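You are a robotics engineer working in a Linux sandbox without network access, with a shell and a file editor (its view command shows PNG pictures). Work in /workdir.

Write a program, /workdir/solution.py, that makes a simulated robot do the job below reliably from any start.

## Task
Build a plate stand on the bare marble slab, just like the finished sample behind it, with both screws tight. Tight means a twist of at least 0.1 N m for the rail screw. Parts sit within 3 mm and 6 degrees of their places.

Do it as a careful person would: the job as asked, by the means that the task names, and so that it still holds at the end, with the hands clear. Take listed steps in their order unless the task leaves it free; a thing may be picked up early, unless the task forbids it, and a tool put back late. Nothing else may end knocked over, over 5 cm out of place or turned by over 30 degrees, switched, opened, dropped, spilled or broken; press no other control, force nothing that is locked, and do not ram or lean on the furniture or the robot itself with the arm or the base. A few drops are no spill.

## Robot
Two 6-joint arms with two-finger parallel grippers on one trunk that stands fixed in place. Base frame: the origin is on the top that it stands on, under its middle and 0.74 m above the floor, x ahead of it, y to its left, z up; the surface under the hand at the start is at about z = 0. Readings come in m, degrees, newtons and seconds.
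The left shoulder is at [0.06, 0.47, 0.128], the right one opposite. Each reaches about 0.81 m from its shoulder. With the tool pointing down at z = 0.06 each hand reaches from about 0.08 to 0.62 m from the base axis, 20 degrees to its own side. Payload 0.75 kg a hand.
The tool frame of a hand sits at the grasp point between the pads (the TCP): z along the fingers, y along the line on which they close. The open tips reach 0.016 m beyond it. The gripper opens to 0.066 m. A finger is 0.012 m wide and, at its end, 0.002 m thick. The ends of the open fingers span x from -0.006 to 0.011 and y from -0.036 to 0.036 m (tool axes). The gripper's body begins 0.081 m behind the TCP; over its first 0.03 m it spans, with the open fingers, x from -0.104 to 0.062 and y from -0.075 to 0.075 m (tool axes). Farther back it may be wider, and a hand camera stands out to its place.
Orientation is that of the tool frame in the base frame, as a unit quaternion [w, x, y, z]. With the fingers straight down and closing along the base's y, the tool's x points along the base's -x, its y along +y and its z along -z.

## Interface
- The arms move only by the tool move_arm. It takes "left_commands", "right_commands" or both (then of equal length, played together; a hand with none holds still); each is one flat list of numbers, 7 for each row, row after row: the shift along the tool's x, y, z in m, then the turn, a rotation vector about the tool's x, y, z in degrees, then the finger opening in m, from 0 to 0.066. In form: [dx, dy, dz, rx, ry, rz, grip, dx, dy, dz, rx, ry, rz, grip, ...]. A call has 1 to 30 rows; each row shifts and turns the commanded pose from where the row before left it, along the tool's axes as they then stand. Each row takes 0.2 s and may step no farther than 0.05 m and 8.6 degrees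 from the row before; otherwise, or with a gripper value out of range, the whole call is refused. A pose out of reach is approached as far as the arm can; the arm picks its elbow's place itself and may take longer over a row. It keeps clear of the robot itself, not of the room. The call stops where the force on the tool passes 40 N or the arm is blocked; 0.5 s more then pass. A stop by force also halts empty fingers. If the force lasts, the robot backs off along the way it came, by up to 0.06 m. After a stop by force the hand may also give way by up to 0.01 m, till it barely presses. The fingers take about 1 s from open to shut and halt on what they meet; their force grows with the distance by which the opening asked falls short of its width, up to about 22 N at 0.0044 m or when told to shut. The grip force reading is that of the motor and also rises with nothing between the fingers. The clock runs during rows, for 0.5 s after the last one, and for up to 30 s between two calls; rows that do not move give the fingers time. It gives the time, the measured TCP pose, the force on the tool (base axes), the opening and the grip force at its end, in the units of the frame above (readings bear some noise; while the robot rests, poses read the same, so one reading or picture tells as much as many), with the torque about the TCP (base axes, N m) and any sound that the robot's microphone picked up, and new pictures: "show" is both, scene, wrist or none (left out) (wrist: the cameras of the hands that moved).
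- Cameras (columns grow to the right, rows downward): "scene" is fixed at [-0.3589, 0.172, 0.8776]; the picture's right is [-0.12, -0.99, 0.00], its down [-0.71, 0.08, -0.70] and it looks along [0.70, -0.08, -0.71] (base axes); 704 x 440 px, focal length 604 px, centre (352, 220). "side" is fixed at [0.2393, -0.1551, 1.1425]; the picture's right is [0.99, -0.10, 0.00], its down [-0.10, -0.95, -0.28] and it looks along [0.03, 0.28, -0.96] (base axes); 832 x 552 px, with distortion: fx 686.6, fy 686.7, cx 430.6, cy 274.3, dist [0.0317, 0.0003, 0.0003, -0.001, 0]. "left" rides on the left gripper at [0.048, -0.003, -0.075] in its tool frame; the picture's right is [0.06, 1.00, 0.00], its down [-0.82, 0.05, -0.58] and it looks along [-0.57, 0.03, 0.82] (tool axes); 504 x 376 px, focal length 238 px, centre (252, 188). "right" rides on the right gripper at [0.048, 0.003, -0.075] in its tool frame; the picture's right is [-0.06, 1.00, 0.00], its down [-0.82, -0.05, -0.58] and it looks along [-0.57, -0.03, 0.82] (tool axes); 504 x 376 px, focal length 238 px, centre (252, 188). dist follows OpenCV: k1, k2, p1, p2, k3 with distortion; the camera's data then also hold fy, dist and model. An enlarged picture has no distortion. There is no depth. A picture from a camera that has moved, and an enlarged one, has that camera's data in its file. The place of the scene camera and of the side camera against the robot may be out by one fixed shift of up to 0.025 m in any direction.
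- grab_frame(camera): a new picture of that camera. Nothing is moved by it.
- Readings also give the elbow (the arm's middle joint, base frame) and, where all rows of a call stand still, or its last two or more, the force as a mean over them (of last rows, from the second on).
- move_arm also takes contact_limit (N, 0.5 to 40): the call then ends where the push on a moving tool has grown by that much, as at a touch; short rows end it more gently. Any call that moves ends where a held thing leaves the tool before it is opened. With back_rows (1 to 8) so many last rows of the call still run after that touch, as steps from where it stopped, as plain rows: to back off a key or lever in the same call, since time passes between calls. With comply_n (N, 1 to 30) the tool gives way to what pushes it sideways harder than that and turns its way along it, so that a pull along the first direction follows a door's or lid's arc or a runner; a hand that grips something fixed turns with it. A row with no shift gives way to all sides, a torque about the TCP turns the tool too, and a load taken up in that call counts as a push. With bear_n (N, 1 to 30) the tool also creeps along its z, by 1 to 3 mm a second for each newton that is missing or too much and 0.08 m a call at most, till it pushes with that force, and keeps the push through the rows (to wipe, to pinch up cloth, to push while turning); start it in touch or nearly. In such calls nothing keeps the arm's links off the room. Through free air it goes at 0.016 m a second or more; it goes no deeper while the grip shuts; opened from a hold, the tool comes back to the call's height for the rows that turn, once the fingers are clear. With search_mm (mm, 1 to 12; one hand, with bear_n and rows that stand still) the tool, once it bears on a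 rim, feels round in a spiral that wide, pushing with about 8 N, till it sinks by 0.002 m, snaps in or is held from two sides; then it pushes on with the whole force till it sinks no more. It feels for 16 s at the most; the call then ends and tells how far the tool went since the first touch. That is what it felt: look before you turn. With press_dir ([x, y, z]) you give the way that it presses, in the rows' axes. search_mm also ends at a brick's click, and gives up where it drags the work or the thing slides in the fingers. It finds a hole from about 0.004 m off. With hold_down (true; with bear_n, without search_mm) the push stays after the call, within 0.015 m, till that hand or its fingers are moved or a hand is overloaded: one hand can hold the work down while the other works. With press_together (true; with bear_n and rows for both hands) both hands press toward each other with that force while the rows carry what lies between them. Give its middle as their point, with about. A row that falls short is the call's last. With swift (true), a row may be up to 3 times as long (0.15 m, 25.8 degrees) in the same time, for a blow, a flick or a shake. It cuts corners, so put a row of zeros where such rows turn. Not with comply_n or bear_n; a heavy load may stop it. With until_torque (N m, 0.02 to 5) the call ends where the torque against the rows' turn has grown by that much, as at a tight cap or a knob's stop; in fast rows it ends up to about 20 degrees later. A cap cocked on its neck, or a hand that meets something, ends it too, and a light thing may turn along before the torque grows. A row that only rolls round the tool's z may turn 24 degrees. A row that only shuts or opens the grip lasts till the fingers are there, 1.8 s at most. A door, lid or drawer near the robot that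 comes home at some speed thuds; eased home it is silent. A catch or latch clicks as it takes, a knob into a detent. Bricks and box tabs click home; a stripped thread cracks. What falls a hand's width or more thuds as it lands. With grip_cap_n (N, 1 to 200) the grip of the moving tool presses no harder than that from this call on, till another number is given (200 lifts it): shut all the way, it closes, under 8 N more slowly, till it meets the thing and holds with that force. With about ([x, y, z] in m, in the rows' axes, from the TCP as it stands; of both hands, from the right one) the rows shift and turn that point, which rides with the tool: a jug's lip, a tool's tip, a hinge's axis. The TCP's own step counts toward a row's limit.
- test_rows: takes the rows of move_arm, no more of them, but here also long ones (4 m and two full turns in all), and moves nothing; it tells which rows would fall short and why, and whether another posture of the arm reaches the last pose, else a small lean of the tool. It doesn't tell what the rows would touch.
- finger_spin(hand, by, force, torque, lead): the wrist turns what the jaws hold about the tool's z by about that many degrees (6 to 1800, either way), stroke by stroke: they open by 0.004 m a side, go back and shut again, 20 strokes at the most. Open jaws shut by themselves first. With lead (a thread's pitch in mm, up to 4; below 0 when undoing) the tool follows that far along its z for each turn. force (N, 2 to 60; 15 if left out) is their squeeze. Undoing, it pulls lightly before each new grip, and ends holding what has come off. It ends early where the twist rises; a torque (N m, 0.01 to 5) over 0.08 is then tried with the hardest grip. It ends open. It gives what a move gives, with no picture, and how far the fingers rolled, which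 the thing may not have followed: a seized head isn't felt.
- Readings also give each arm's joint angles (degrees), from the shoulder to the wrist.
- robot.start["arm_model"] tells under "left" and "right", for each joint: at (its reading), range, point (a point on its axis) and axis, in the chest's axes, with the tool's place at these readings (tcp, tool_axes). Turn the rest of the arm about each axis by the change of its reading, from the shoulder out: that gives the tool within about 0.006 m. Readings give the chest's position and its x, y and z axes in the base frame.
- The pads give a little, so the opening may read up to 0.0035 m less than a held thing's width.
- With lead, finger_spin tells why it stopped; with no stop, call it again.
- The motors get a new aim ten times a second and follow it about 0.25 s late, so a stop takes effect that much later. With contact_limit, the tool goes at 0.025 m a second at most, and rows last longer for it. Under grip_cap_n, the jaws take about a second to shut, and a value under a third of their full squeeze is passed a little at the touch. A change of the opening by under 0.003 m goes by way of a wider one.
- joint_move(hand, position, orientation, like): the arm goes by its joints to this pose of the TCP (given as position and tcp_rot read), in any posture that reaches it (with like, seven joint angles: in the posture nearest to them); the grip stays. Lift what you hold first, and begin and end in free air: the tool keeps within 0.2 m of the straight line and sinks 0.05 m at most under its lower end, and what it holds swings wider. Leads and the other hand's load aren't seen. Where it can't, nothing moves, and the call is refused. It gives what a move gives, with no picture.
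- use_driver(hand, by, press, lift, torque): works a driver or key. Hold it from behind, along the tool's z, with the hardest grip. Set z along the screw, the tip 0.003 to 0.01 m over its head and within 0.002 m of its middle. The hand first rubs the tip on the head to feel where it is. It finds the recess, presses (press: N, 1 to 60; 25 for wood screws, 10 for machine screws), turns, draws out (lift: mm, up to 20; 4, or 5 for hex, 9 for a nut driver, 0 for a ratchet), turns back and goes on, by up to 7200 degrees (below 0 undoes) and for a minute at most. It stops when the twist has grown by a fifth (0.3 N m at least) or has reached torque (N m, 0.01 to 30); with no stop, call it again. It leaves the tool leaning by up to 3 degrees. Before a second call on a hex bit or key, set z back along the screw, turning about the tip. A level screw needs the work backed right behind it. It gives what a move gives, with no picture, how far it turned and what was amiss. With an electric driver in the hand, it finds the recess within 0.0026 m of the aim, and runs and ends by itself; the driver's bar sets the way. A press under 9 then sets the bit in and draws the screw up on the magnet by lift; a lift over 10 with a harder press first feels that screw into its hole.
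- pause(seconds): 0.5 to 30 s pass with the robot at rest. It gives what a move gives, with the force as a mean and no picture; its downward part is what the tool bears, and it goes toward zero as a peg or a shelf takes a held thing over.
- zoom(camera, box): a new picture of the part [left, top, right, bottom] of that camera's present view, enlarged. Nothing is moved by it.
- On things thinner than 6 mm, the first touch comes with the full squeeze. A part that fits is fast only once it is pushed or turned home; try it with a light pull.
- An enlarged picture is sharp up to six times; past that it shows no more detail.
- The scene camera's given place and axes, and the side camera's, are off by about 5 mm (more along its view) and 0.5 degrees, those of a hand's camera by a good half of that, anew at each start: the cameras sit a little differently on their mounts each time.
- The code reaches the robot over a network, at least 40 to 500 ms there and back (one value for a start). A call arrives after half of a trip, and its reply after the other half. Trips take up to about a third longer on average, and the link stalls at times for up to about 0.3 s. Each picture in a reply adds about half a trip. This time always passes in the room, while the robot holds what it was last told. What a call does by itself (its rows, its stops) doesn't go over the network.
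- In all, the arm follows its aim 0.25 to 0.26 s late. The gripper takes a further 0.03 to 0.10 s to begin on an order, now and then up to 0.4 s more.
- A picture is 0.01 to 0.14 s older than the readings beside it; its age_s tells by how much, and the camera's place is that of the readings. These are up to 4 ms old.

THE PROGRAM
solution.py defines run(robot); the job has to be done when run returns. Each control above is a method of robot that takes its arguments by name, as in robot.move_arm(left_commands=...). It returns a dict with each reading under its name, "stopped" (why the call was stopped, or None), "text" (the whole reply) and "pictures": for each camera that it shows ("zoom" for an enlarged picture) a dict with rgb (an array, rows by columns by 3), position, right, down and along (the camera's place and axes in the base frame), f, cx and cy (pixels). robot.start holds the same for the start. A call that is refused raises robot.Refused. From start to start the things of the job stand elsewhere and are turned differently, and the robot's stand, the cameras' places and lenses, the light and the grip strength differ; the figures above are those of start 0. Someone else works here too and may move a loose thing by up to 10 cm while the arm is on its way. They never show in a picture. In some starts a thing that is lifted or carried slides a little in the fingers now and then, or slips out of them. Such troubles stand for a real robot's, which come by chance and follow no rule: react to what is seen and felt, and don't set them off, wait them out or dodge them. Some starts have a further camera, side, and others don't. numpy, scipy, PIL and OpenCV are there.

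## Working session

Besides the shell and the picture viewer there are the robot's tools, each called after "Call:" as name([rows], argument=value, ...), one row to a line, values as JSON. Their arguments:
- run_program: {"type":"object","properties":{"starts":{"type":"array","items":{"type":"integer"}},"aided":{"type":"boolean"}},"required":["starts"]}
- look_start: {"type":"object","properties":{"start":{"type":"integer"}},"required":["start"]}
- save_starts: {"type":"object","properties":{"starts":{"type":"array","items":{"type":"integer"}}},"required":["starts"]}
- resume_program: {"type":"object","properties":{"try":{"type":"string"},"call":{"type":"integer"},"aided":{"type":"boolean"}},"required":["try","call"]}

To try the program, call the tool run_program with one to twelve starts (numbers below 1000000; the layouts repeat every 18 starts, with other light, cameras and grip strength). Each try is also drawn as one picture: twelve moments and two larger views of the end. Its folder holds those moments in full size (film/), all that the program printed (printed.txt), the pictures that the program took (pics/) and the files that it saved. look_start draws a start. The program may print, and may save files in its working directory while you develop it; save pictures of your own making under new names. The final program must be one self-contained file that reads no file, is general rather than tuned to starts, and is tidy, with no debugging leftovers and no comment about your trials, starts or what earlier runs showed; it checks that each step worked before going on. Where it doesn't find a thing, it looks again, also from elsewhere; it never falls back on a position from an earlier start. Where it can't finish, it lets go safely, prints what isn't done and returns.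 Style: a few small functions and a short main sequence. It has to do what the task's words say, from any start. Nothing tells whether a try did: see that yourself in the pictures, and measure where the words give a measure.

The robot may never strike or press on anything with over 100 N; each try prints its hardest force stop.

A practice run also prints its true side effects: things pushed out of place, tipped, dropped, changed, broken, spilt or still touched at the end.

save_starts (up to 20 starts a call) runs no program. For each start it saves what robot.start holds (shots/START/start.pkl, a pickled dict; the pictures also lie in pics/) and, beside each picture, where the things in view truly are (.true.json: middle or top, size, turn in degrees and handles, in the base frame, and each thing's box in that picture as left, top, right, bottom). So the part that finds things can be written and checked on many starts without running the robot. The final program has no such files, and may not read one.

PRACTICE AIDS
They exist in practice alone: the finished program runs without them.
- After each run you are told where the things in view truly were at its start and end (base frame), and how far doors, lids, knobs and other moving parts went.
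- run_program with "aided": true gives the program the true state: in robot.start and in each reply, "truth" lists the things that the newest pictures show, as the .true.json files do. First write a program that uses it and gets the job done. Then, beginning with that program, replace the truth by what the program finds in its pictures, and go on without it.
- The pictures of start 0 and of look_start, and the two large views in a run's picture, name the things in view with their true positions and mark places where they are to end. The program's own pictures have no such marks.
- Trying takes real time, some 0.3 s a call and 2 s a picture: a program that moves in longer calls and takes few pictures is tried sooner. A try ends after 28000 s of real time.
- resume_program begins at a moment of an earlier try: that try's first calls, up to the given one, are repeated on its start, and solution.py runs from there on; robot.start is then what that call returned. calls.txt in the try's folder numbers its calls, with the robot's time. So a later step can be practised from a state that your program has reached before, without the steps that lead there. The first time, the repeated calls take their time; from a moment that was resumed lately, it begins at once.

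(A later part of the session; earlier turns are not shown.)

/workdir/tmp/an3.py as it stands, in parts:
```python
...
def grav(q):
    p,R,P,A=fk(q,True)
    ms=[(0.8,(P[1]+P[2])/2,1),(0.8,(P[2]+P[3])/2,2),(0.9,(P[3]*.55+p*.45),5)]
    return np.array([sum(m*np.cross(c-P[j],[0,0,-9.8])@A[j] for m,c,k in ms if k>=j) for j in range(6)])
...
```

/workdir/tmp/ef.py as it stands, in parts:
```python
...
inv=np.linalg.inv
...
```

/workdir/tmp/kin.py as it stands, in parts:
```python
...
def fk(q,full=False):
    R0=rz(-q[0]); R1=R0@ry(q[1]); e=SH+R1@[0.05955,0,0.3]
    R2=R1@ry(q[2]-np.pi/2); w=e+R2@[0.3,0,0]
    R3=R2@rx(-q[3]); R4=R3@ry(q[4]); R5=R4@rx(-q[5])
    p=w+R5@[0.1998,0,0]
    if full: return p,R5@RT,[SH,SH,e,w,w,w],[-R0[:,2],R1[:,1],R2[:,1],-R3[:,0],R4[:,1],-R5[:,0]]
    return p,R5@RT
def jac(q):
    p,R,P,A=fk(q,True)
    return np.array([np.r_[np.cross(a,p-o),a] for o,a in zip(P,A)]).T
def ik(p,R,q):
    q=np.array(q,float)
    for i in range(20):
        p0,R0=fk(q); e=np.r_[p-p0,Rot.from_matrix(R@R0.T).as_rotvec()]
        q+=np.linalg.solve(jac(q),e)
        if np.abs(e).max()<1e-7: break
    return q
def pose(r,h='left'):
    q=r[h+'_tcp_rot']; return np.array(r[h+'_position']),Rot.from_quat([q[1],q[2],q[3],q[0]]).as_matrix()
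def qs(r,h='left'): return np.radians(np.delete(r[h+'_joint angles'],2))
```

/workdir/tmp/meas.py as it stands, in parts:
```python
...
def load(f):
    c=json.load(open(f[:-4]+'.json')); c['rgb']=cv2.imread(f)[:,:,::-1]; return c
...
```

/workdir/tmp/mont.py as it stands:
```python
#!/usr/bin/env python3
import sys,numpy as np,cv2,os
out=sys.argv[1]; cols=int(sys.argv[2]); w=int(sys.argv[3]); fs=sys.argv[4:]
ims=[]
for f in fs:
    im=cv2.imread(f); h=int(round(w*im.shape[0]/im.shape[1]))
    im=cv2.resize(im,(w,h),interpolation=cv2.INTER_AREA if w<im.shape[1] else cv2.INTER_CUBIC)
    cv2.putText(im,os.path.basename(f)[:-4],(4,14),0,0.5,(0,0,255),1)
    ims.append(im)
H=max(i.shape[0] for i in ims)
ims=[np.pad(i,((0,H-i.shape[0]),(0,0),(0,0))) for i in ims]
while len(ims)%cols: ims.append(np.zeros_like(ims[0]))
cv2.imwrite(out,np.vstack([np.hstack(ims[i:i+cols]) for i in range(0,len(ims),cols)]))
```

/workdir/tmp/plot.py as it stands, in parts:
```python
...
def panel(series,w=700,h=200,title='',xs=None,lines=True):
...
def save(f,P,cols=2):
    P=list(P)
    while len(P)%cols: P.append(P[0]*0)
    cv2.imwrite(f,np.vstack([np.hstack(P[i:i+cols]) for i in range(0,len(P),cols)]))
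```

Call:
run_program(starts=[0,9,13], aided=true)

```text
start 0: the program ran to its end; ended at 276 s after 245 calls; force stops 0; side effects: none; picture: runs/004_start0/film.png
truly, at the start (base frame, m): beech rail middle [0.41, 0.314, 0.01], turned 90.0 degrees; short peg middle [0.198, 0.403, 0.039], turned 104.0 degrees; short peg middle [0.207, 0.368, 0.039], turned 104.0 degrees; short peg middle [0.216, 0.333, 0.039], turned 104.0 degrees; short peg middle [0.224, 0.298, 0.039], turned 104.0 degrees; short peg middle [0.233, 0.264, 0.039], turned 104.0 degrees; beech rail middle [0.556, 0.374, 0.01], turned -83.0 degrees; long peg middle [0.245, 0.415, 0.059], turned 104.0 degrees; long peg middle [0.254, 0.38, 0.059], turned 104.0 degrees; long peg middle [0.262, 0.345, 0.059], turned 104.0 degrees; long peg middle [0.271, 0.31, 0.059], turned 104.0 degrees; long peg middle [0.28, 0.275, 0.059], turned 104.0 degrees; cutlery beaker middle [0.487, 0.129, 0.043], turned -62.0 degrees; rail screw middle [0.243, 0.225, 0.022], turned 104.0 degrees; rail screw middle [0.289, 0.236, 0.022], turned 104.0 degrees; filter bowl middle [0.36, -0.428, 0.08], turned -90.0 degrees
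truly, at the end (base frame, m): beech rail middle [0.41, 0.314, 0.01], turned 90.0 degrees; short peg middle [0.198, 0.403, 0.039], turned 104.0 degrees; short peg middle [0.207, 0.368, 0.039], turned 104.0 degrees; short peg middle [0.216, 0.333, 0.039], turned 104.0 degrees; short peg middle [0.224, 0.298, 0.039], turned 104.0 degrees; short peg middle [0.233, 0.264, 0.039], turned 104.0 degrees; beech rail middle [0.556, 0.374, 0.01], turned -83.0 degrees; long peg middle [0.245, 0.415, 0.059], turned 104.0 degrees; long peg middle [0.254, 0.38, 0.059], turned 104.0 degrees; long peg middle [0.262, 0.345, 0.059], turned 104.0 degrees; long peg middle [0.271, 0.31, 0.059], turned 104.0 degrees; long peg middle [0.28, 0.275, 0.059], turned 104.0 degrees; cutlery beaker middle [0.487, 0.129, 0.043], turned -62.0 degrees; rail screw middle [0.243, 0.225, 0.022], turned 104.0 degrees; rail screw middle [0.289, 0.236, 0.022], turned 104.0 degrees; filter bowl middle [0.36, -0.428, 0.08], turned -90.0 degrees

start 9: the program ran to its end; ended at 354 s after 245 calls; force stops 0; side effects: none; picture: runs/004_start9/film.png
truly, at the start (base frame, m): beech rail middle [0.312, 0.397, 0.01], turned -97.0 degrees; short peg middle [0.075, 0.361, 0.039], turned 91.0 degrees; short peg middle [0.075, 0.325, 0.039], turned 91.0 degrees; short peg middle [0.075, 0.289, 0.039], turned 91.0 degrees; short peg middle [0.076, 0.253, 0.039], turned 91.0 degrees; short peg middle [0.076, 0.217, 0.039], turned 91.0 degrees; beech rail middle [0.402, 0.431, 0.01], turned -92.0 degrees; long peg middle [0.123, 0.361, 0.059], turned 91.0 degrees; long peg middle [0.123, 0.325, 0.059], turned 91.0 degrees; long peg middle [0.123, 0.289, 0.059], turned 91.0 degrees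; long peg middle [0.124, 0.253, 0.059], turned 91.0 degrees; long peg middle [0.124, 0.217, 0.059], turned 91.0 degrees; cutlery beaker middle [0.389, 0.232, 0.043], turned -122.0 degrees; rail screw middle [0.077, 0.177, 0.022], turned 91.0 degrees; rail screw middle [0.125, 0.177, 0.022], turned 91.0 degrees; filter bowl middle [0.26, -0.482, 0.08], turned 13.0 degrees
truly, at the end (base frame, m): beech rail middle [0.312, 0.397, 0.01], turned -97.0 degrees; short peg middle [0.075, 0.361, 0.039], turned 91.0 degrees; short peg middle [0.075, 0.325, 0.039], turned 91.0 degrees; short peg middle [0.075, 0.289, 0.039], turned 91.0 degrees; short peg middle [0.076, 0.253, 0.039], turned 91.0 degrees; short peg middle [0.076, 0.217, 0.039], turned 91.0 degrees; beech rail middle [0.402, 0.431, 0.01], turned -92.0 degrees; long peg middle [0.123, 0.361, 0.059], turned 91.0 degrees; long peg middle [0.123, 0.325, 0.059], turned 91.0 degrees; long peg middle [0.123, 0.289, 0.059], turned 91.0 degrees; long peg middle [0.124, 0.253, 0.059], turned 91.0 degrees; long peg middle [0.124, 0.217, 0.059], turned 91.0 degrees; cutlery beaker middle [0.389, 0.232, 0.043], turned -122.0 degrees; rail screw middle [0.077, 0.177, 0.022], turned 91.0 degrees; rail screw middle [0.125, 0.177, 0.022], turned 91.0 degrees; sample sign middle [0.53, 0.36, 0.031], turned -90.0 degrees

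start 13: the program ran to its end; ended at 285 s after 245 calls; force stops 0; side effects: none; picture: runs/004_start13/film.png
truly, at the start (base frame, m): beech rail middle [0.241, 0.297, 0.01], turned 104.0 degrees; short peg middle [0.061, 0.277, 0.039], turned 100.0 degrees; short peg middle [0.067, 0.241, 0.039], turned 100.0 degrees; short peg middle [0.073, 0.206, 0.039], turned 100.0 degrees; short peg middle [0.079, 0.17, 0.039], turned 100.0 degrees; short peg middle [0.085, 0.135, 0.039], turned 100.0 degrees; beech rail middle [0.369, 0.375, 0.01], turned 62.0 degrees; long peg middle [0.108, 0.285, 0.059], turned 100.0 degrees; long peg middle [0.114, 0.249, 0.059], turned 100.0 degrees; long peg middle [0.12, 0.214, 0.059], turned 100.0 degrees; long peg middle [0.126, 0.178, 0.059], turned 100.0 degrees; long peg middle [0.132, 0.143, 0.059], turned 100.0 degrees; cutlery beaker middle [0.419, 0.185, 0.043], turned 97.0 degrees; rail screw middle [0.092, 0.095, 0.022], turned 100.0 degrees; rail screw middle [0.139, 0.103, 0.022], turned 100.0 degrees; filter bowl middle [0.26, -0.428, 0.08], turned -90.0 degrees
truly, at the end (base frame, m): beech rail middle [0.241, 0.297, 0.01], turned 104.0 degrees; short peg middle [0.061, 0.277, 0.039], turned 100.0 degrees; short peg middle [0.067, 0.241, 0.039], turned 100.0 degrees; short peg middle [0.073, 0.206, 0.039], turned 100.0 degrees; short peg middle [0.079, 0.17, 0.039], turned 100.0 degrees; short peg middle [0.085, 0.135, 0.039], turned 100.0 degrees; beech rail middle [0.369, 0.375, 0.01], turned 62.0 degrees; long peg middle [0.108, 0.285, 0.059], turned 100.0 degrees; long peg middle [0.114, 0.249, 0.059], turned 100.0 degrees; long peg middle [0.12, 0.214, 0.059], turned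 100.0 degrees; long peg middle [0.126, 0.178, 0.059], turned 100.0 degrees; long peg middle [0.132, 0.143, 0.059], turned 100.0 degrees; cutlery beaker middle [0.419, 0.185, 0.043], turned 97.0 degrees; rail screw middle [0.092, 0.095, 0.022], turned 100.0 degrees; rail screw middle [0.139, 0.103, 0.022], turned 100.0 degrees; sample sign middle [0.53, 0.31, 0.031], turned -90.0 degrees
```

```bash
cd /workdir; ls runs; cat > tmp/an5.py <<'E'
import pickle,sys; sys.path.insert(0,'tmp')
from kin import *
from plot import *
np.set_printoptions(suppress=True,linewidth=200,precision=2)
def best(r):
    q=qs(r); pm,Rm=pose(r); p,R=fk(q)
    W=np.r_[[1/1e-4]*3,[1/7e-4]*3,[1/5e-4]*6]
    A=np.vstack([jac(q),np.eye(6)]); b=np.r_[pm-p,Rot.from_matrix(Rm@R.T).as_rotvec(),np.zeros(6)]
    return q+np.linalg.lstsq(A*W[:,None],b*W,rcond=None)[0]
if __name__=='__main__':
  PP={}
  for j,s in enumerate([0,9,13]):
    st,log=pickle.load(open(f'runs/004_start{s}/log.pkl','rb'))
    Q=np.degrees([best(r) for _,_,r in log]); C=np.degrees([c for _,c,_ in log]); K=np.array([t[1] for t,_,_ in log]); ty=np.array([t[0] for t,_,_ in log])
    for i in range(6):
        X=[];Y=[]
        for k in range(5):
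            idx=np.where((K==k)&(ty=='step'))[0]
            X.append(Q[idx,i]-Q[idx-1,i]);Y.append(C[idx,i]-Q[idx,i])
        PP[i,j]=panel(Y,xs=X,h=200,w=560,title=f'joint {i}',lines=False)
    idx=np.where(ty=='hold')[0]
    print(s,'hold1',np.sqrt(((Q[idx[::2]]-Q[idx[::2]-1])**2).mean(0)),'hold10',np.sqrt(((Q[idx[1::2]]-Q[idx[1::2]-1])**2).mean(0)))
  save('tmp/a.png',[PP[i,j] for i in range(6) for j in range(3)],3)
E
python3 tmp/an5.py
```

```text
002_start0
003_start0
003_start5
004_start0
004_start13
004_start9
0 hold1 [0.03 0.06 0.11 0.06 0.12 0.09] hold10 [0.02 0.05 0.07 0.03 0.05 0.01]
9 hold1 [0.03 0.08 0.16 0.06 0.12 0.09] hold10 [0.02 0.06 0.08 0.03 0.03 0.02]
13 hold1 [0.06 0.06 0.07 0.07 0.07 0.11] hold10 [0.02 0.05 0.08 0.03 0.04 0.03]
```

View /workdir/tmp/a.png

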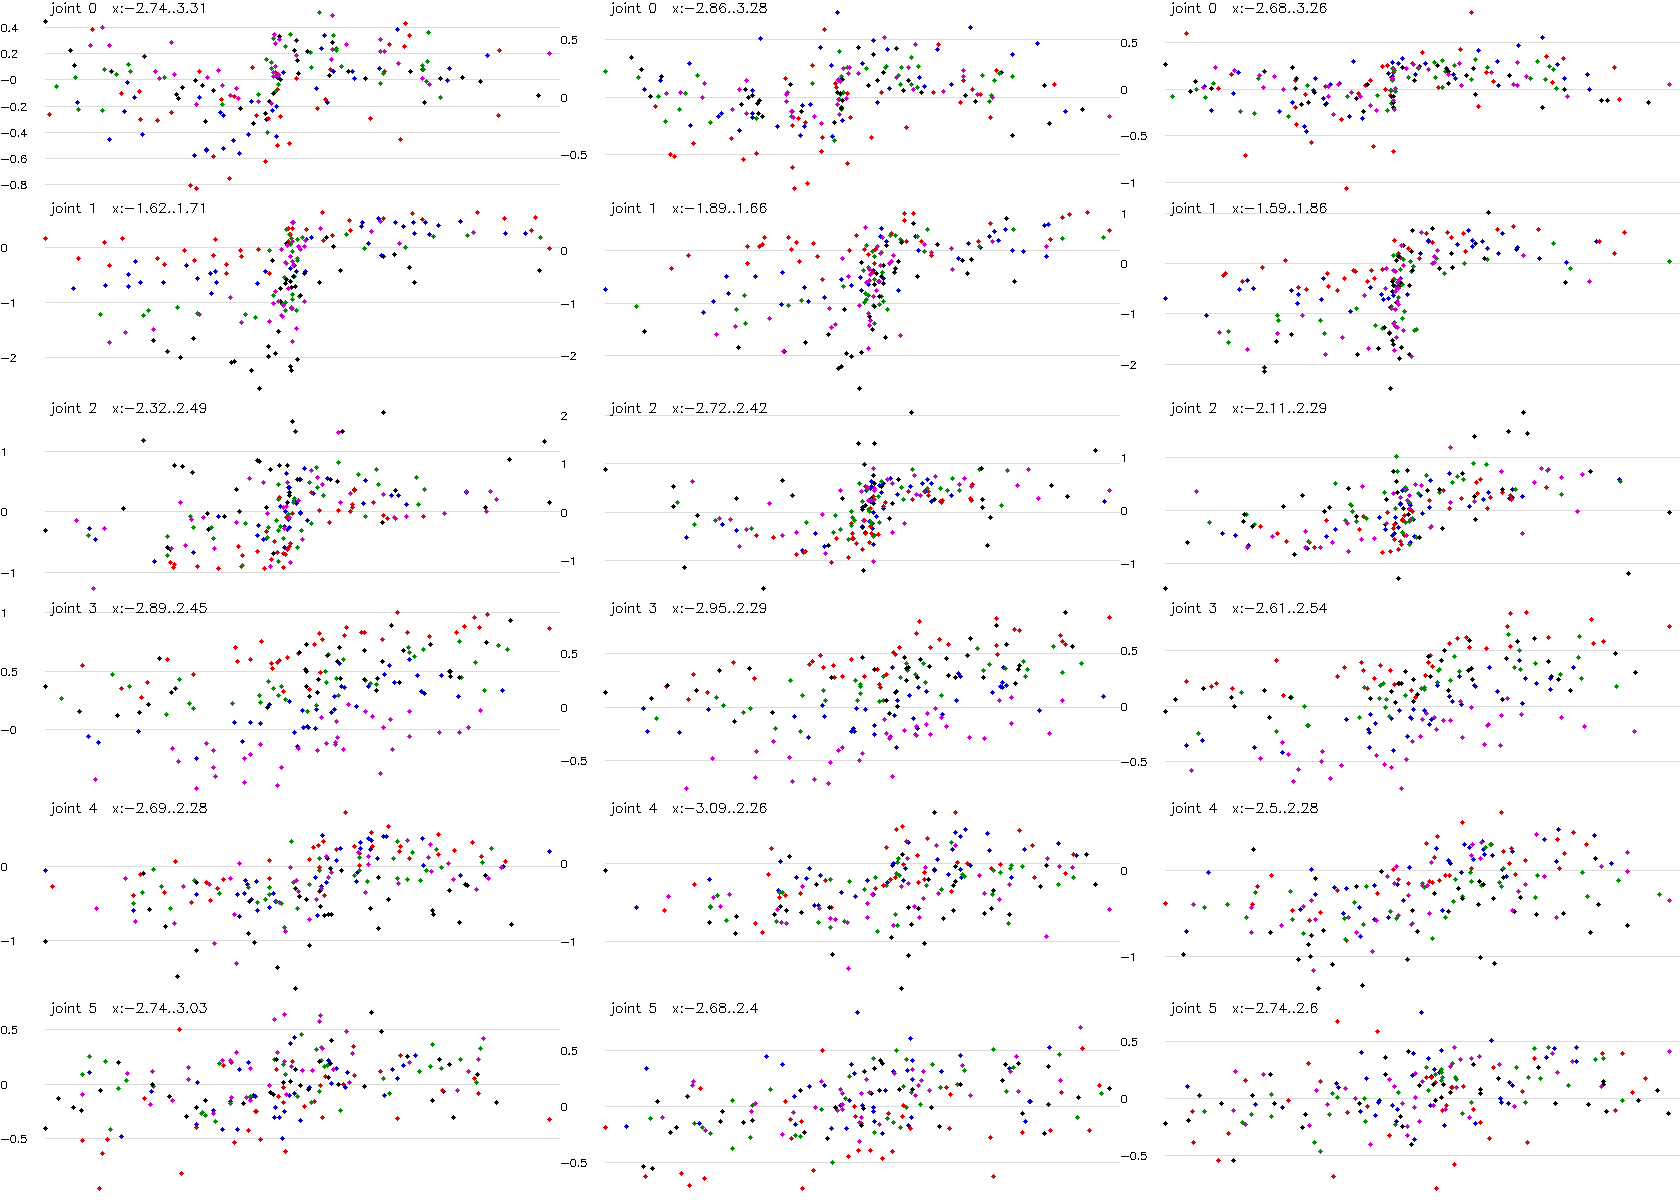

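```bash
cd /workdir; cat > tmp/an6.py <<'E'
import pickle,sys; sys.path.insert(0,'tmp')
from kin import *
from ef import T,expm,inv,logm
from an5 import best
from an3 import grav
from plot import *
from scipy.optimize import least_squares
PP={}
for j,s in enumerate([0,9,13]):
    st,log=pickle.load(open(f'runs/004_start{s}/log.pkl','rb'))
    Q=np.array([best(r) for _,_,r in log]); C=np.array([c for _,c,_ in log]); K=np.array([t[1] for t,_,_ in log]); ty=np.array([t[0] for t,_,_ in log])
    G=np.array([grav(q) for q in Q]); J=np.array([jac(q) for q in Q]); Ji=inv(J); P=np.array([fk(q)[0] for q in Q]); p0,R0=pose(st)
    idx=np.where(ty=='step')[0]; idx=idx[idx>1]
    def model(x):
        tw=np.c_[x[:3]+np.cross(x[3:6],P-p0),np.tile(x[3:6],(len(P),1))]
        Ct=C+np.einsum('nij,nj->ni',Ji,tw)
        b=x[6:12]*G; h=x[12:18]+x[18:24]*abs(G)
        pred=np.clip(Q[idx-1],(Ct+b-h)[idx],(Ct+b+h)[idx])
        return pred,Ct,b,h
    def res(x):
        pred=model(x)[0]; e=np.einsum('nij,nj->ni',J[idx],Q[idx]-pred)
        return np.r_[(e/[.001,.001,.001,.004,.004,.004]).ravel(),x/.02]
    f=least_squares(res,np.r_[np.zeros(12),[.004]*6,np.zeros(6)],x_scale=.001,loss='soft_l1'); x=f.x
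    print(s,'init',x[:3]*1000,np.degrees(x[3:6]),'start rot',Rot.from_matrix(np.diag([-1,1,-1])@R0.T).as_rotvec(degrees=True))
    print('  sag',np.degrees(x[6:12]),'h0',np.degrees(x[12:18]),'h1',np.degrees(x[18:24]))
    pred,Ct,b,h=model(x); e=np.einsum('nij,nj->ni',J[idx],Q[idx]-pred)*[1000,1000,1000,57,57,57]
    for k in range(5): print('   ',k,e[K[idx]==k].std(0),np.degrees(Q[idx]-pred)[K[idx]==k].std(0),G[K==k].mean(0))
    for i in range(6):
        X=[];Y=[]
        for k in range(5):
            m=idx[K[idx]==k]; X.append(np.degrees((Ct+b)[m,i]-Q[m-1,i]));Y.append(np.degrees(Q[m,i]-Q[m-1,i]))
        PP[i,j]=panel(Y,xs=X,h=200,w=560,title=f'joint {i}',lines=False)
save('tmp/a.png',[PP[i,j] for i in range(6) for j in range(3)],3)
E
python3 tmp/an6.py
```

```text
0 init [0.58 0.02 4.45] [-0.39 -0.79 -0.01] start rot [-0.23 -0.69  0.  ]
  sag [-0.    0.15  0.16 -0.31  0.4  -0.  ] h0 [0.13 0.14 1.84 0.17 0.26 0.12] h1 [-0.    0.08 -0.37 -0.05 -0.23  0.  ]
    0 [0.75 0.83 0.95 0.15 0.16 0.16] [0.18 0.15 0.18 0.12 0.19 0.18] [ 0.    3.73  3.79  0.   -0.   -0.  ]
    1 [0.83 0.66 0.59 0.14 0.11 0.19] [0.29 0.18 0.13 0.1  0.16 0.29] [0.   1.23 3.8  0.01 0.   0.  ]
    2 [1.09 0.83 1.02 0.16 0.13 0.11] [0.15 0.07 0.21 0.12 0.18 0.19] [ 0.    6.46  3.65  0.01 -0.01 -0.  ]
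    3 [1.49 1.67 2.48 0.31 0.19 0.16] [0.18 0.2  0.48 0.15 0.34 0.19] [ 0.    8.94  4.1  -0.08  0.3   0.  ]
    4 [1.04 1.17 1.85 0.13 0.24 0.15] [0.15 0.15 0.36 0.13 0.27 0.19] [0.   7.56 3.98 0.07 0.17 0.  ]
9 init [0.12 0.5  4.31] [-0.44 -0.57 -0.01] start rot [-0.46 -0.57  0.11]
  sag [0.   0.14 0.14 1.12 0.53 0.  ] h0 [0.11 0.15 0.95 0.14 0.26 0.13] h1 [-0.    0.08 -0.13 -0.01 -0.54  0.  ]
    0 [1.01 0.94 0.95 0.13 0.19 0.14] [0.23 0.2  0.13 0.13 0.18 0.23] [ 0.    3.75  3.79 -0.   -0.   -0.  ]
    1 [0.85 0.82 0.97 0.16 0.11 0.16] [0.26 0.24 0.15 0.11 0.25 0.27] [0.   1.23 3.8  0.   0.   0.  ]
    2 [0.96 0.74 1.1  0.19 0.16 0.15] [0.13 0.12 0.19 0.12 0.22 0.2 ] [ 0.    6.46  3.65  0.   -0.01 -0.  ]
    3 [1.52 1.53 1.91 0.2  0.15 0.15] [0.18 0.27 0.6  0.17 0.39 0.19] [ 0.    8.93  4.1  -0.08  0.3   0.  ]
    4 [0.84 1.02 1.56 0.15 0.25 0.13] [0.13 0.17 0.29 0.13 0.27 0.15] [0.   7.57 3.98 0.07 0.17 0.  ]
13 init [-0.26  0.78  3.89] [-0.47 -0.53  0.  ] start rot [-0.46 -0.46  0.  ]
  sag [-0.    0.14  0.12  0.73  0.65  0.  ] h0 [0.12 0.2  0.21 0.18 0.29 0.1 ] h1 [-0.    0.08  0.07  0.07 -0.21  0.  ]
    0 [0.74 0.67 0.9  0.15 0.17 0.14] [0.18 0.17 0.13 0.11 0.17 0.2 ] [ 0.    3.73  3.79 -0.   -0.   -0.  ]
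    1 [0.91 0.87 0.62 0.19 0.1  0.18] [0.33 0.18 0.16 0.1  0.2  0.3 ] [0.   1.24 3.8  0.   0.01 0.  ]
    2 [0.72 0.86 1.14 0.19 0.17 0.12] [0.1  0.14 0.21 0.13 0.19 0.16] [ 0.    6.47  3.65  0.   -0.01 -0.  ]
    3 [1.4  1.62 1.94 0.24 0.17 0.16] [0.16 0.29 0.57 0.13 0.35 0.17] [ 0.    8.91  4.11 -0.08  0.3   0.  ]
    4 [0.87 1.02 1.61 0.14 0.22 0.15] [0.13 0.19 0.31 0.11 0.25 0.18] [0.   7.58 3.98 0.07 0.17 0.  ]
```

```bash
cd /workdir; cat tmp/kin.py > solution.py; cat >> solution.py <<'E'
import pickle
np.set_printoptions(suppress=True,linewidth=200,precision=2)
def ori(yaw,pitch,roll=0):
    return Rot.from_euler('z',yaw,degrees=True).as_matrix()@Rot.from_euler('y',-pitch,degrees=True).as_matrix()@Rot.from_euler('x',roll,degrees=True).as_matrix()@np.diag([-1.,1,-1])
def best(r):
    q=qs(r); pm,Rm=pose(r); p,R=fk(q)
    W=np.r_[[1/1e-4]*3,[1/7e-4]*3,[1/5e-4]*6]
    A=np.vstack([jac(q),np.eye(6)]); b=np.r_[pm-p,Rot.from_matrix(Rm@R.T).as_rotvec(),np.zeros(6)]
    return q+np.linalg.lstsq(A*W[:,None],b*W,rcond=None)[0]
def grav(q):
    p,R,P,A=fk(q,True)
    ms=[(0.8,(P[1]+P[2])/2,1),(0.8,(P[2]+P[3])/2,2),(0.9,(P[3]*.55+p*.45),5)]
    return np.array([sum(m*np.cross(c-P[j],[0,0,-9.8])@A[j] for m,c,k in ms if k>=j) for j in range(6)])
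def band(q):
    g=grav(q); return -np.radians([0,.145,.14,.5,.5,0])*g, np.radians(np.array([.2,.17,.5,.2,.3,.18])+np.array([0,.085,0,0,0,0])*abs(g))
def run(robot):
    r=robot.start; log=[]
    cmd=ik(pose(r)[0]+[0,0,.004],np.diag([-1.,1,-1]),qs(r)); q=best(r)
    def go(path,tag,g=0.066,show='none'):
        nonlocal cmd,q
        rows=[]
        for qq in path:
            p0,R0=fk(cmd);p1,R1=fk(qq); cmd=np.array(qq)
            rows+=[*(R0.T@(p1-p0)),*Rot.from_matrix(R0.T@R1).as_rotvec(degrees=True),g]
        r=robot.move_arm(left_commands=[float(x) for x in rows],show=show); r.pop('truth',0)
        log.append((tag,cmd.copy(),r)); q=best(r)
        if r['stopped']: print(r['stopped'])
    def ramp(c,n): return [cmd+(c-cmd)*(i+1)/n for i in range(n)]
    def tip(q): p,R=fk(q); return p+R[:,2]*.05
    def to(P,y,pi,**k):
        q0=ik(np.array(P),ori(y,pi),np.radians([np.degrees(np.arctan2(.47-P[1],P[0]-.06)),10,90,0,80,0]))
        go(ramp(q0+band(q0)[0],int(np.degrees(abs(q0-cmd).max())/4)+2),'to',**k); return q0
    rng=np.random.default_rng(1)
    to((0.3,0.3,0.2),-30,0)
    for k,(P,y,pi) in enumerate([((0.31,0.13,0.14),-90,0),((0.39,-0.045,0.14),-70,25)]):
        q0=to(P,y,pi)
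        for i in range(8):
            qd=ik(np.array(P)+rng.uniform(-.01,.01,3),ori(y,pi),q0); b,h=band(qd); out=[]
            for it in range(5):
                e=qd-q
                if it>=2:
                    J=jac(q); J[:3]+=np.cross(J[3:].T,fk(q)[1][:,2]*.05).T
                    e=np.zeros(6); e[3:5]=np.linalg.solve(J[:2,3:5],(tip(qd)-tip(q))[:2])
                s=np.sign(e)*(abs(e)>np.radians(.06))
                go(ramp(q+e+b+s*h,3),('servo',k,i,it))
                out.append((tip(q)-tip(qd))*1000)
            print(k,*out)
            out=[]
            for it in range(5):
                p,R=fk(qd); qd=ik(p-[0,0,.002],R,qd); e=qd-q; s=np.sign(e)*(abs(e)>np.radians(.06))
                go(ramp(qd+b+s*h,2),('down',k,i,it)); out.append((tip(q)-tip(qd))*1000)
            print('   down',*out)
    to((0.35,0.03,0.08),-90,0)
    for g in (.066,.05,.035,.022,.01,0):
        go([cmd]*3,('finger',g),g,show='wrist')
        log.append((('zoom',g),cmd,robot.zoom(camera='left',box=[168,100,336,226])))
        if g in(.066,.01):
            to((0.35,0.03,0.12),-90,0,g=g)
            z=robot.zoom(camera='scene',box=[340,130,460,290])
            to((0.35,0.03,0.12),0,0,g=g)
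            z=robot.zoom(camera='scene',box=[340,130,460,290])
            to((0.35,0.03,0.08),-90,0,g=g)
    pickle.dump((robot.start,log),open('log.pkl','wb'))
E
```

```text
(no output)
```

Call:
run_program(starts=[0], aided=true)

```text
start 0: the program ran to its end; ended at 231 s after 186 calls; force stops 0; side effects: none; picture: runs/005_start0/film.png
truly, at the start (base frame, m): beech rail middle [0.41, 0.314, 0.01], turned 90.0 degrees; short peg middle [0.198, 0.403, 0.039], turned 104.0 degrees; short peg middle [0.207, 0.368, 0.039], turned 104.0 degrees; short peg middle [0.216, 0.333, 0.039], turned 104.0 degrees; short peg middle [0.224, 0.298, 0.039], turned 104.0 degrees; short peg middle [0.233, 0.264, 0.039], turned 104.0 degrees; beech rail middle [0.556, 0.374, 0.01], turned -83.0 degrees; long peg middle [0.245, 0.415, 0.059], turned 104.0 degrees; long peg middle [0.254, 0.38, 0.059], turned 104.0 degrees; long peg middle [0.262, 0.345, 0.059], turned 104.0 degrees; long peg middle [0.271, 0.31, 0.059], turned 104.0 degrees; long peg middle [0.28, 0.275, 0.059], turned 104.0 degrees; cutlery beaker middle [0.487, 0.129, 0.043], turned -62.0 degrees; rail screw middle [0.243, 0.225, 0.022], turned 104.0 degrees; rail screw middle [0.289, 0.236, 0.022], turned 104.0 degrees; filter bowl middle [0.36, -0.428, 0.08], turned -90.0 degrees
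truly, at the end (base frame, m): beech rail middle [0.41, 0.314, 0.01], turned 90.0 degrees; short peg middle [0.198, 0.403, 0.039], turned 104.0 degrees; short peg middle [0.207, 0.368, 0.039], turned 104.0 degrees; short peg middle [0.216, 0.333, 0.039], turned 104.0 degrees; short peg middle [0.224, 0.298, 0.039], turned 104.0 degrees; short peg middle [0.233, 0.264, 0.039], turned 104.0 degrees; beech rail middle [0.556, 0.374, 0.01], turned -83.0 degrees; long peg middle [0.245, 0.415, 0.059], turned 104.0 degrees; long peg middle [0.254, 0.38, 0.059], turned 104.0 degrees; long peg middle [0.262, 0.345, 0.059], turned 104.0 degrees; long peg middle [0.271, 0.31, 0.059], turned 104.0 degrees; long peg middle [0.28, 0.275, 0.059], turned 104.0 degrees; cutlery beaker middle [0.487, 0.129, 0.043], turned -62.0 degrees; rail screw middle [0.243, 0.225, 0.022], turned 104.0 degrees; rail screw middle [0.289, 0.236, 0.022], turned 104.0 degrees; bare marble slab middle [0.35, 0.0, 0.016], turned -90.0 degrees
1  -0.74]
0 [ 0.68 -1.78  1.31] [ 0.59 -1.07  0.42] [-1.13  1.45  0.47] [-0.23  0.21  1.27] [ 0.26 -0.37  1.49]
   down [ 1.02 -1.29  0.36] [ 0.69 -0.82  0.71] [ 0.73 -0.74  0.22] [ 0.73  0.18 -0.93] [ 1.37 -0.43  0.21]
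0 [ 1.11 -0.41  0.21] [ 1.04 -0.8   0.84] [ 0.52 -1.31  1.79] [1.12 0.83 1.86] [0.96 0.06 2.03]
   down [ 1.64 -0.95  0.17] [ 1.17 -0.12 -0.81] [ 1.54 -0.53  0.57] [ 1.48 -1.08  0.41] [ 1.11 -0.25 -0.77]
0 [2.69 0.97 1.41] [ 0.96 -0.46 -0.61] [-0.21 -0.02 -0.84] [ 0.75 -0.61  0.01] [-0.35 -0.02  0.03]
   down [ 2.17 -0.52 -0.67] [ 1.72 -0.49  0.84] [ 0.71 -0.31  1.9 ] [ 1.3  -1.03  1.78] [ 1.42 -1.01  0.8 ]
0 [ 1.12 -0.12  0.92] [ 0.45 -0.5   1.5 ] [0.38 1.28 2.27] [ 1.63 -1.47  4.28] [0.66 0.93 4.58]
   down [3.36 0.07 1.4 ] [ 2.55 -1.02  2.45] [ 2.26 -0.73  2.52] [ 2.1  -0.36  0.01] [ 0.64 -0.01  0.02]
1 [ 2.69 -1.48  2.89] [ 3.   -1.65  3.13] [-0.4  -1.63  6.28] [ 1.06 -0.36  6.96] [ 1.   -0.6   9.46]
   down [ 3.15 -1.56  3.5 ] [ 1.82 -1.83  2.52] [ 1.94 -2.19  4.53] [ 1.12 -2.26  2.91] [ 1.03 -1.87  2.79]
1 [ 1.   -0.62  1.35] [ 1.52 -1.86  1.72] [ 0.16 -0.41  4.53] [ 0.45 -0.28  8.4 ] [ 0.67 -0.74 13.58]
   down [ 1.86 -1.3   4.39] [ 1.64 -1.25  3.8 ] [ 1.67 -1.2   5.66] [ 2.36 -1.85  3.15] [ 2.53 -2.25  4.68]
1 [ 1.25 -1.6   4.  ] [ 2.57 -1.7   5.14] [ 0.14 -1.36  7.55] [-0.04 -1.06 15.25] [ 1.34 -0.1  20.01]
   down [ 1.37 -1.35  3.39] [ 1.27 -1.69  3.02] [ 1.23 -1.58  3.27] [ 0.77 -1.55  4.33] [ 1.4  -1.87  6.5 ]
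1 [0.72 0.26 2.46] [ 1.8  -0.67  5.35] [ 0.63 -2.04 12.96] [-0.15 -1.25 17.87] [ 1.25 -0.64 23.82]
   down [ 2.4  -2.99  9.23] [ 1.68 -2.88  8.25] [ 1.6  -1.97  3.55] [ 1.52 -2.1   4.6 ] [ 1.75 -2.49  6.7 ]
1 [ 2.21 -1.81  2.14] [1.23 0.33 1.51] [-0.13 -0.96  5.73] [ 1.75 -0.05  8.95] [-0.12 -1.13 16.49]
   down [ 1.99 -1.47  2.81] [ 2.33 -0.74  4.23] [ 2.17 -1.03  4.46] [ 3.33 -2.27  7.16] [ 2.47 -1.64  7.88]
1 [ 4.35 -0.51  2.85] [ 3.46 -2.05  5.38] [ 0.56 -1.24  6.7 ] [ 0.24 -0.64 11.17] [ 0.71 -1.61 19.09]
   down [ 2.81 -1.21  3.85] [ 2.53 -1.88  4.79] [ 1.78 -3.34  5.42] [ 1.69 -3.11  7.37] [ 2.26 -1.61  3.71]
1 [ 2.59 -0.01  1.81] [ 1.82 -2.96  3.  ] [ 0.34 -0.89  6.83] [ 0.02 -0.51 11.22] [-0.37 -0.07 14.3 ]
   down [ 0.34 -2.67  4.88] [ 1.89 -1.61  3.33] [ 1.71 -1.6   3.58] [ 2.13 -1.41  3.26] [ 2.01 -1.12  3.13]
1 [1.81 0.97 2.06] [1.74 0.71 3.49] [ 0.4  -0.28  6.62] [-0.05 -0.33  8.55] [ 0.38 -0.7  11.69]
   down [ 3.27 -1.34  5.47] [ 1.84 -1.97  4.88] [ 2.3  -2.13  6.61] [ 1.95 -1.71  5.11] [ 1.9  -2.55  2.3 ]
```

```bash
cd /workdir; P=runs/005_start0/pics; python3 tmp/mont.py tmp/b.png 4 504 $(ls $P/*.png | grep -v 000_)
```

```text
(no output)
```

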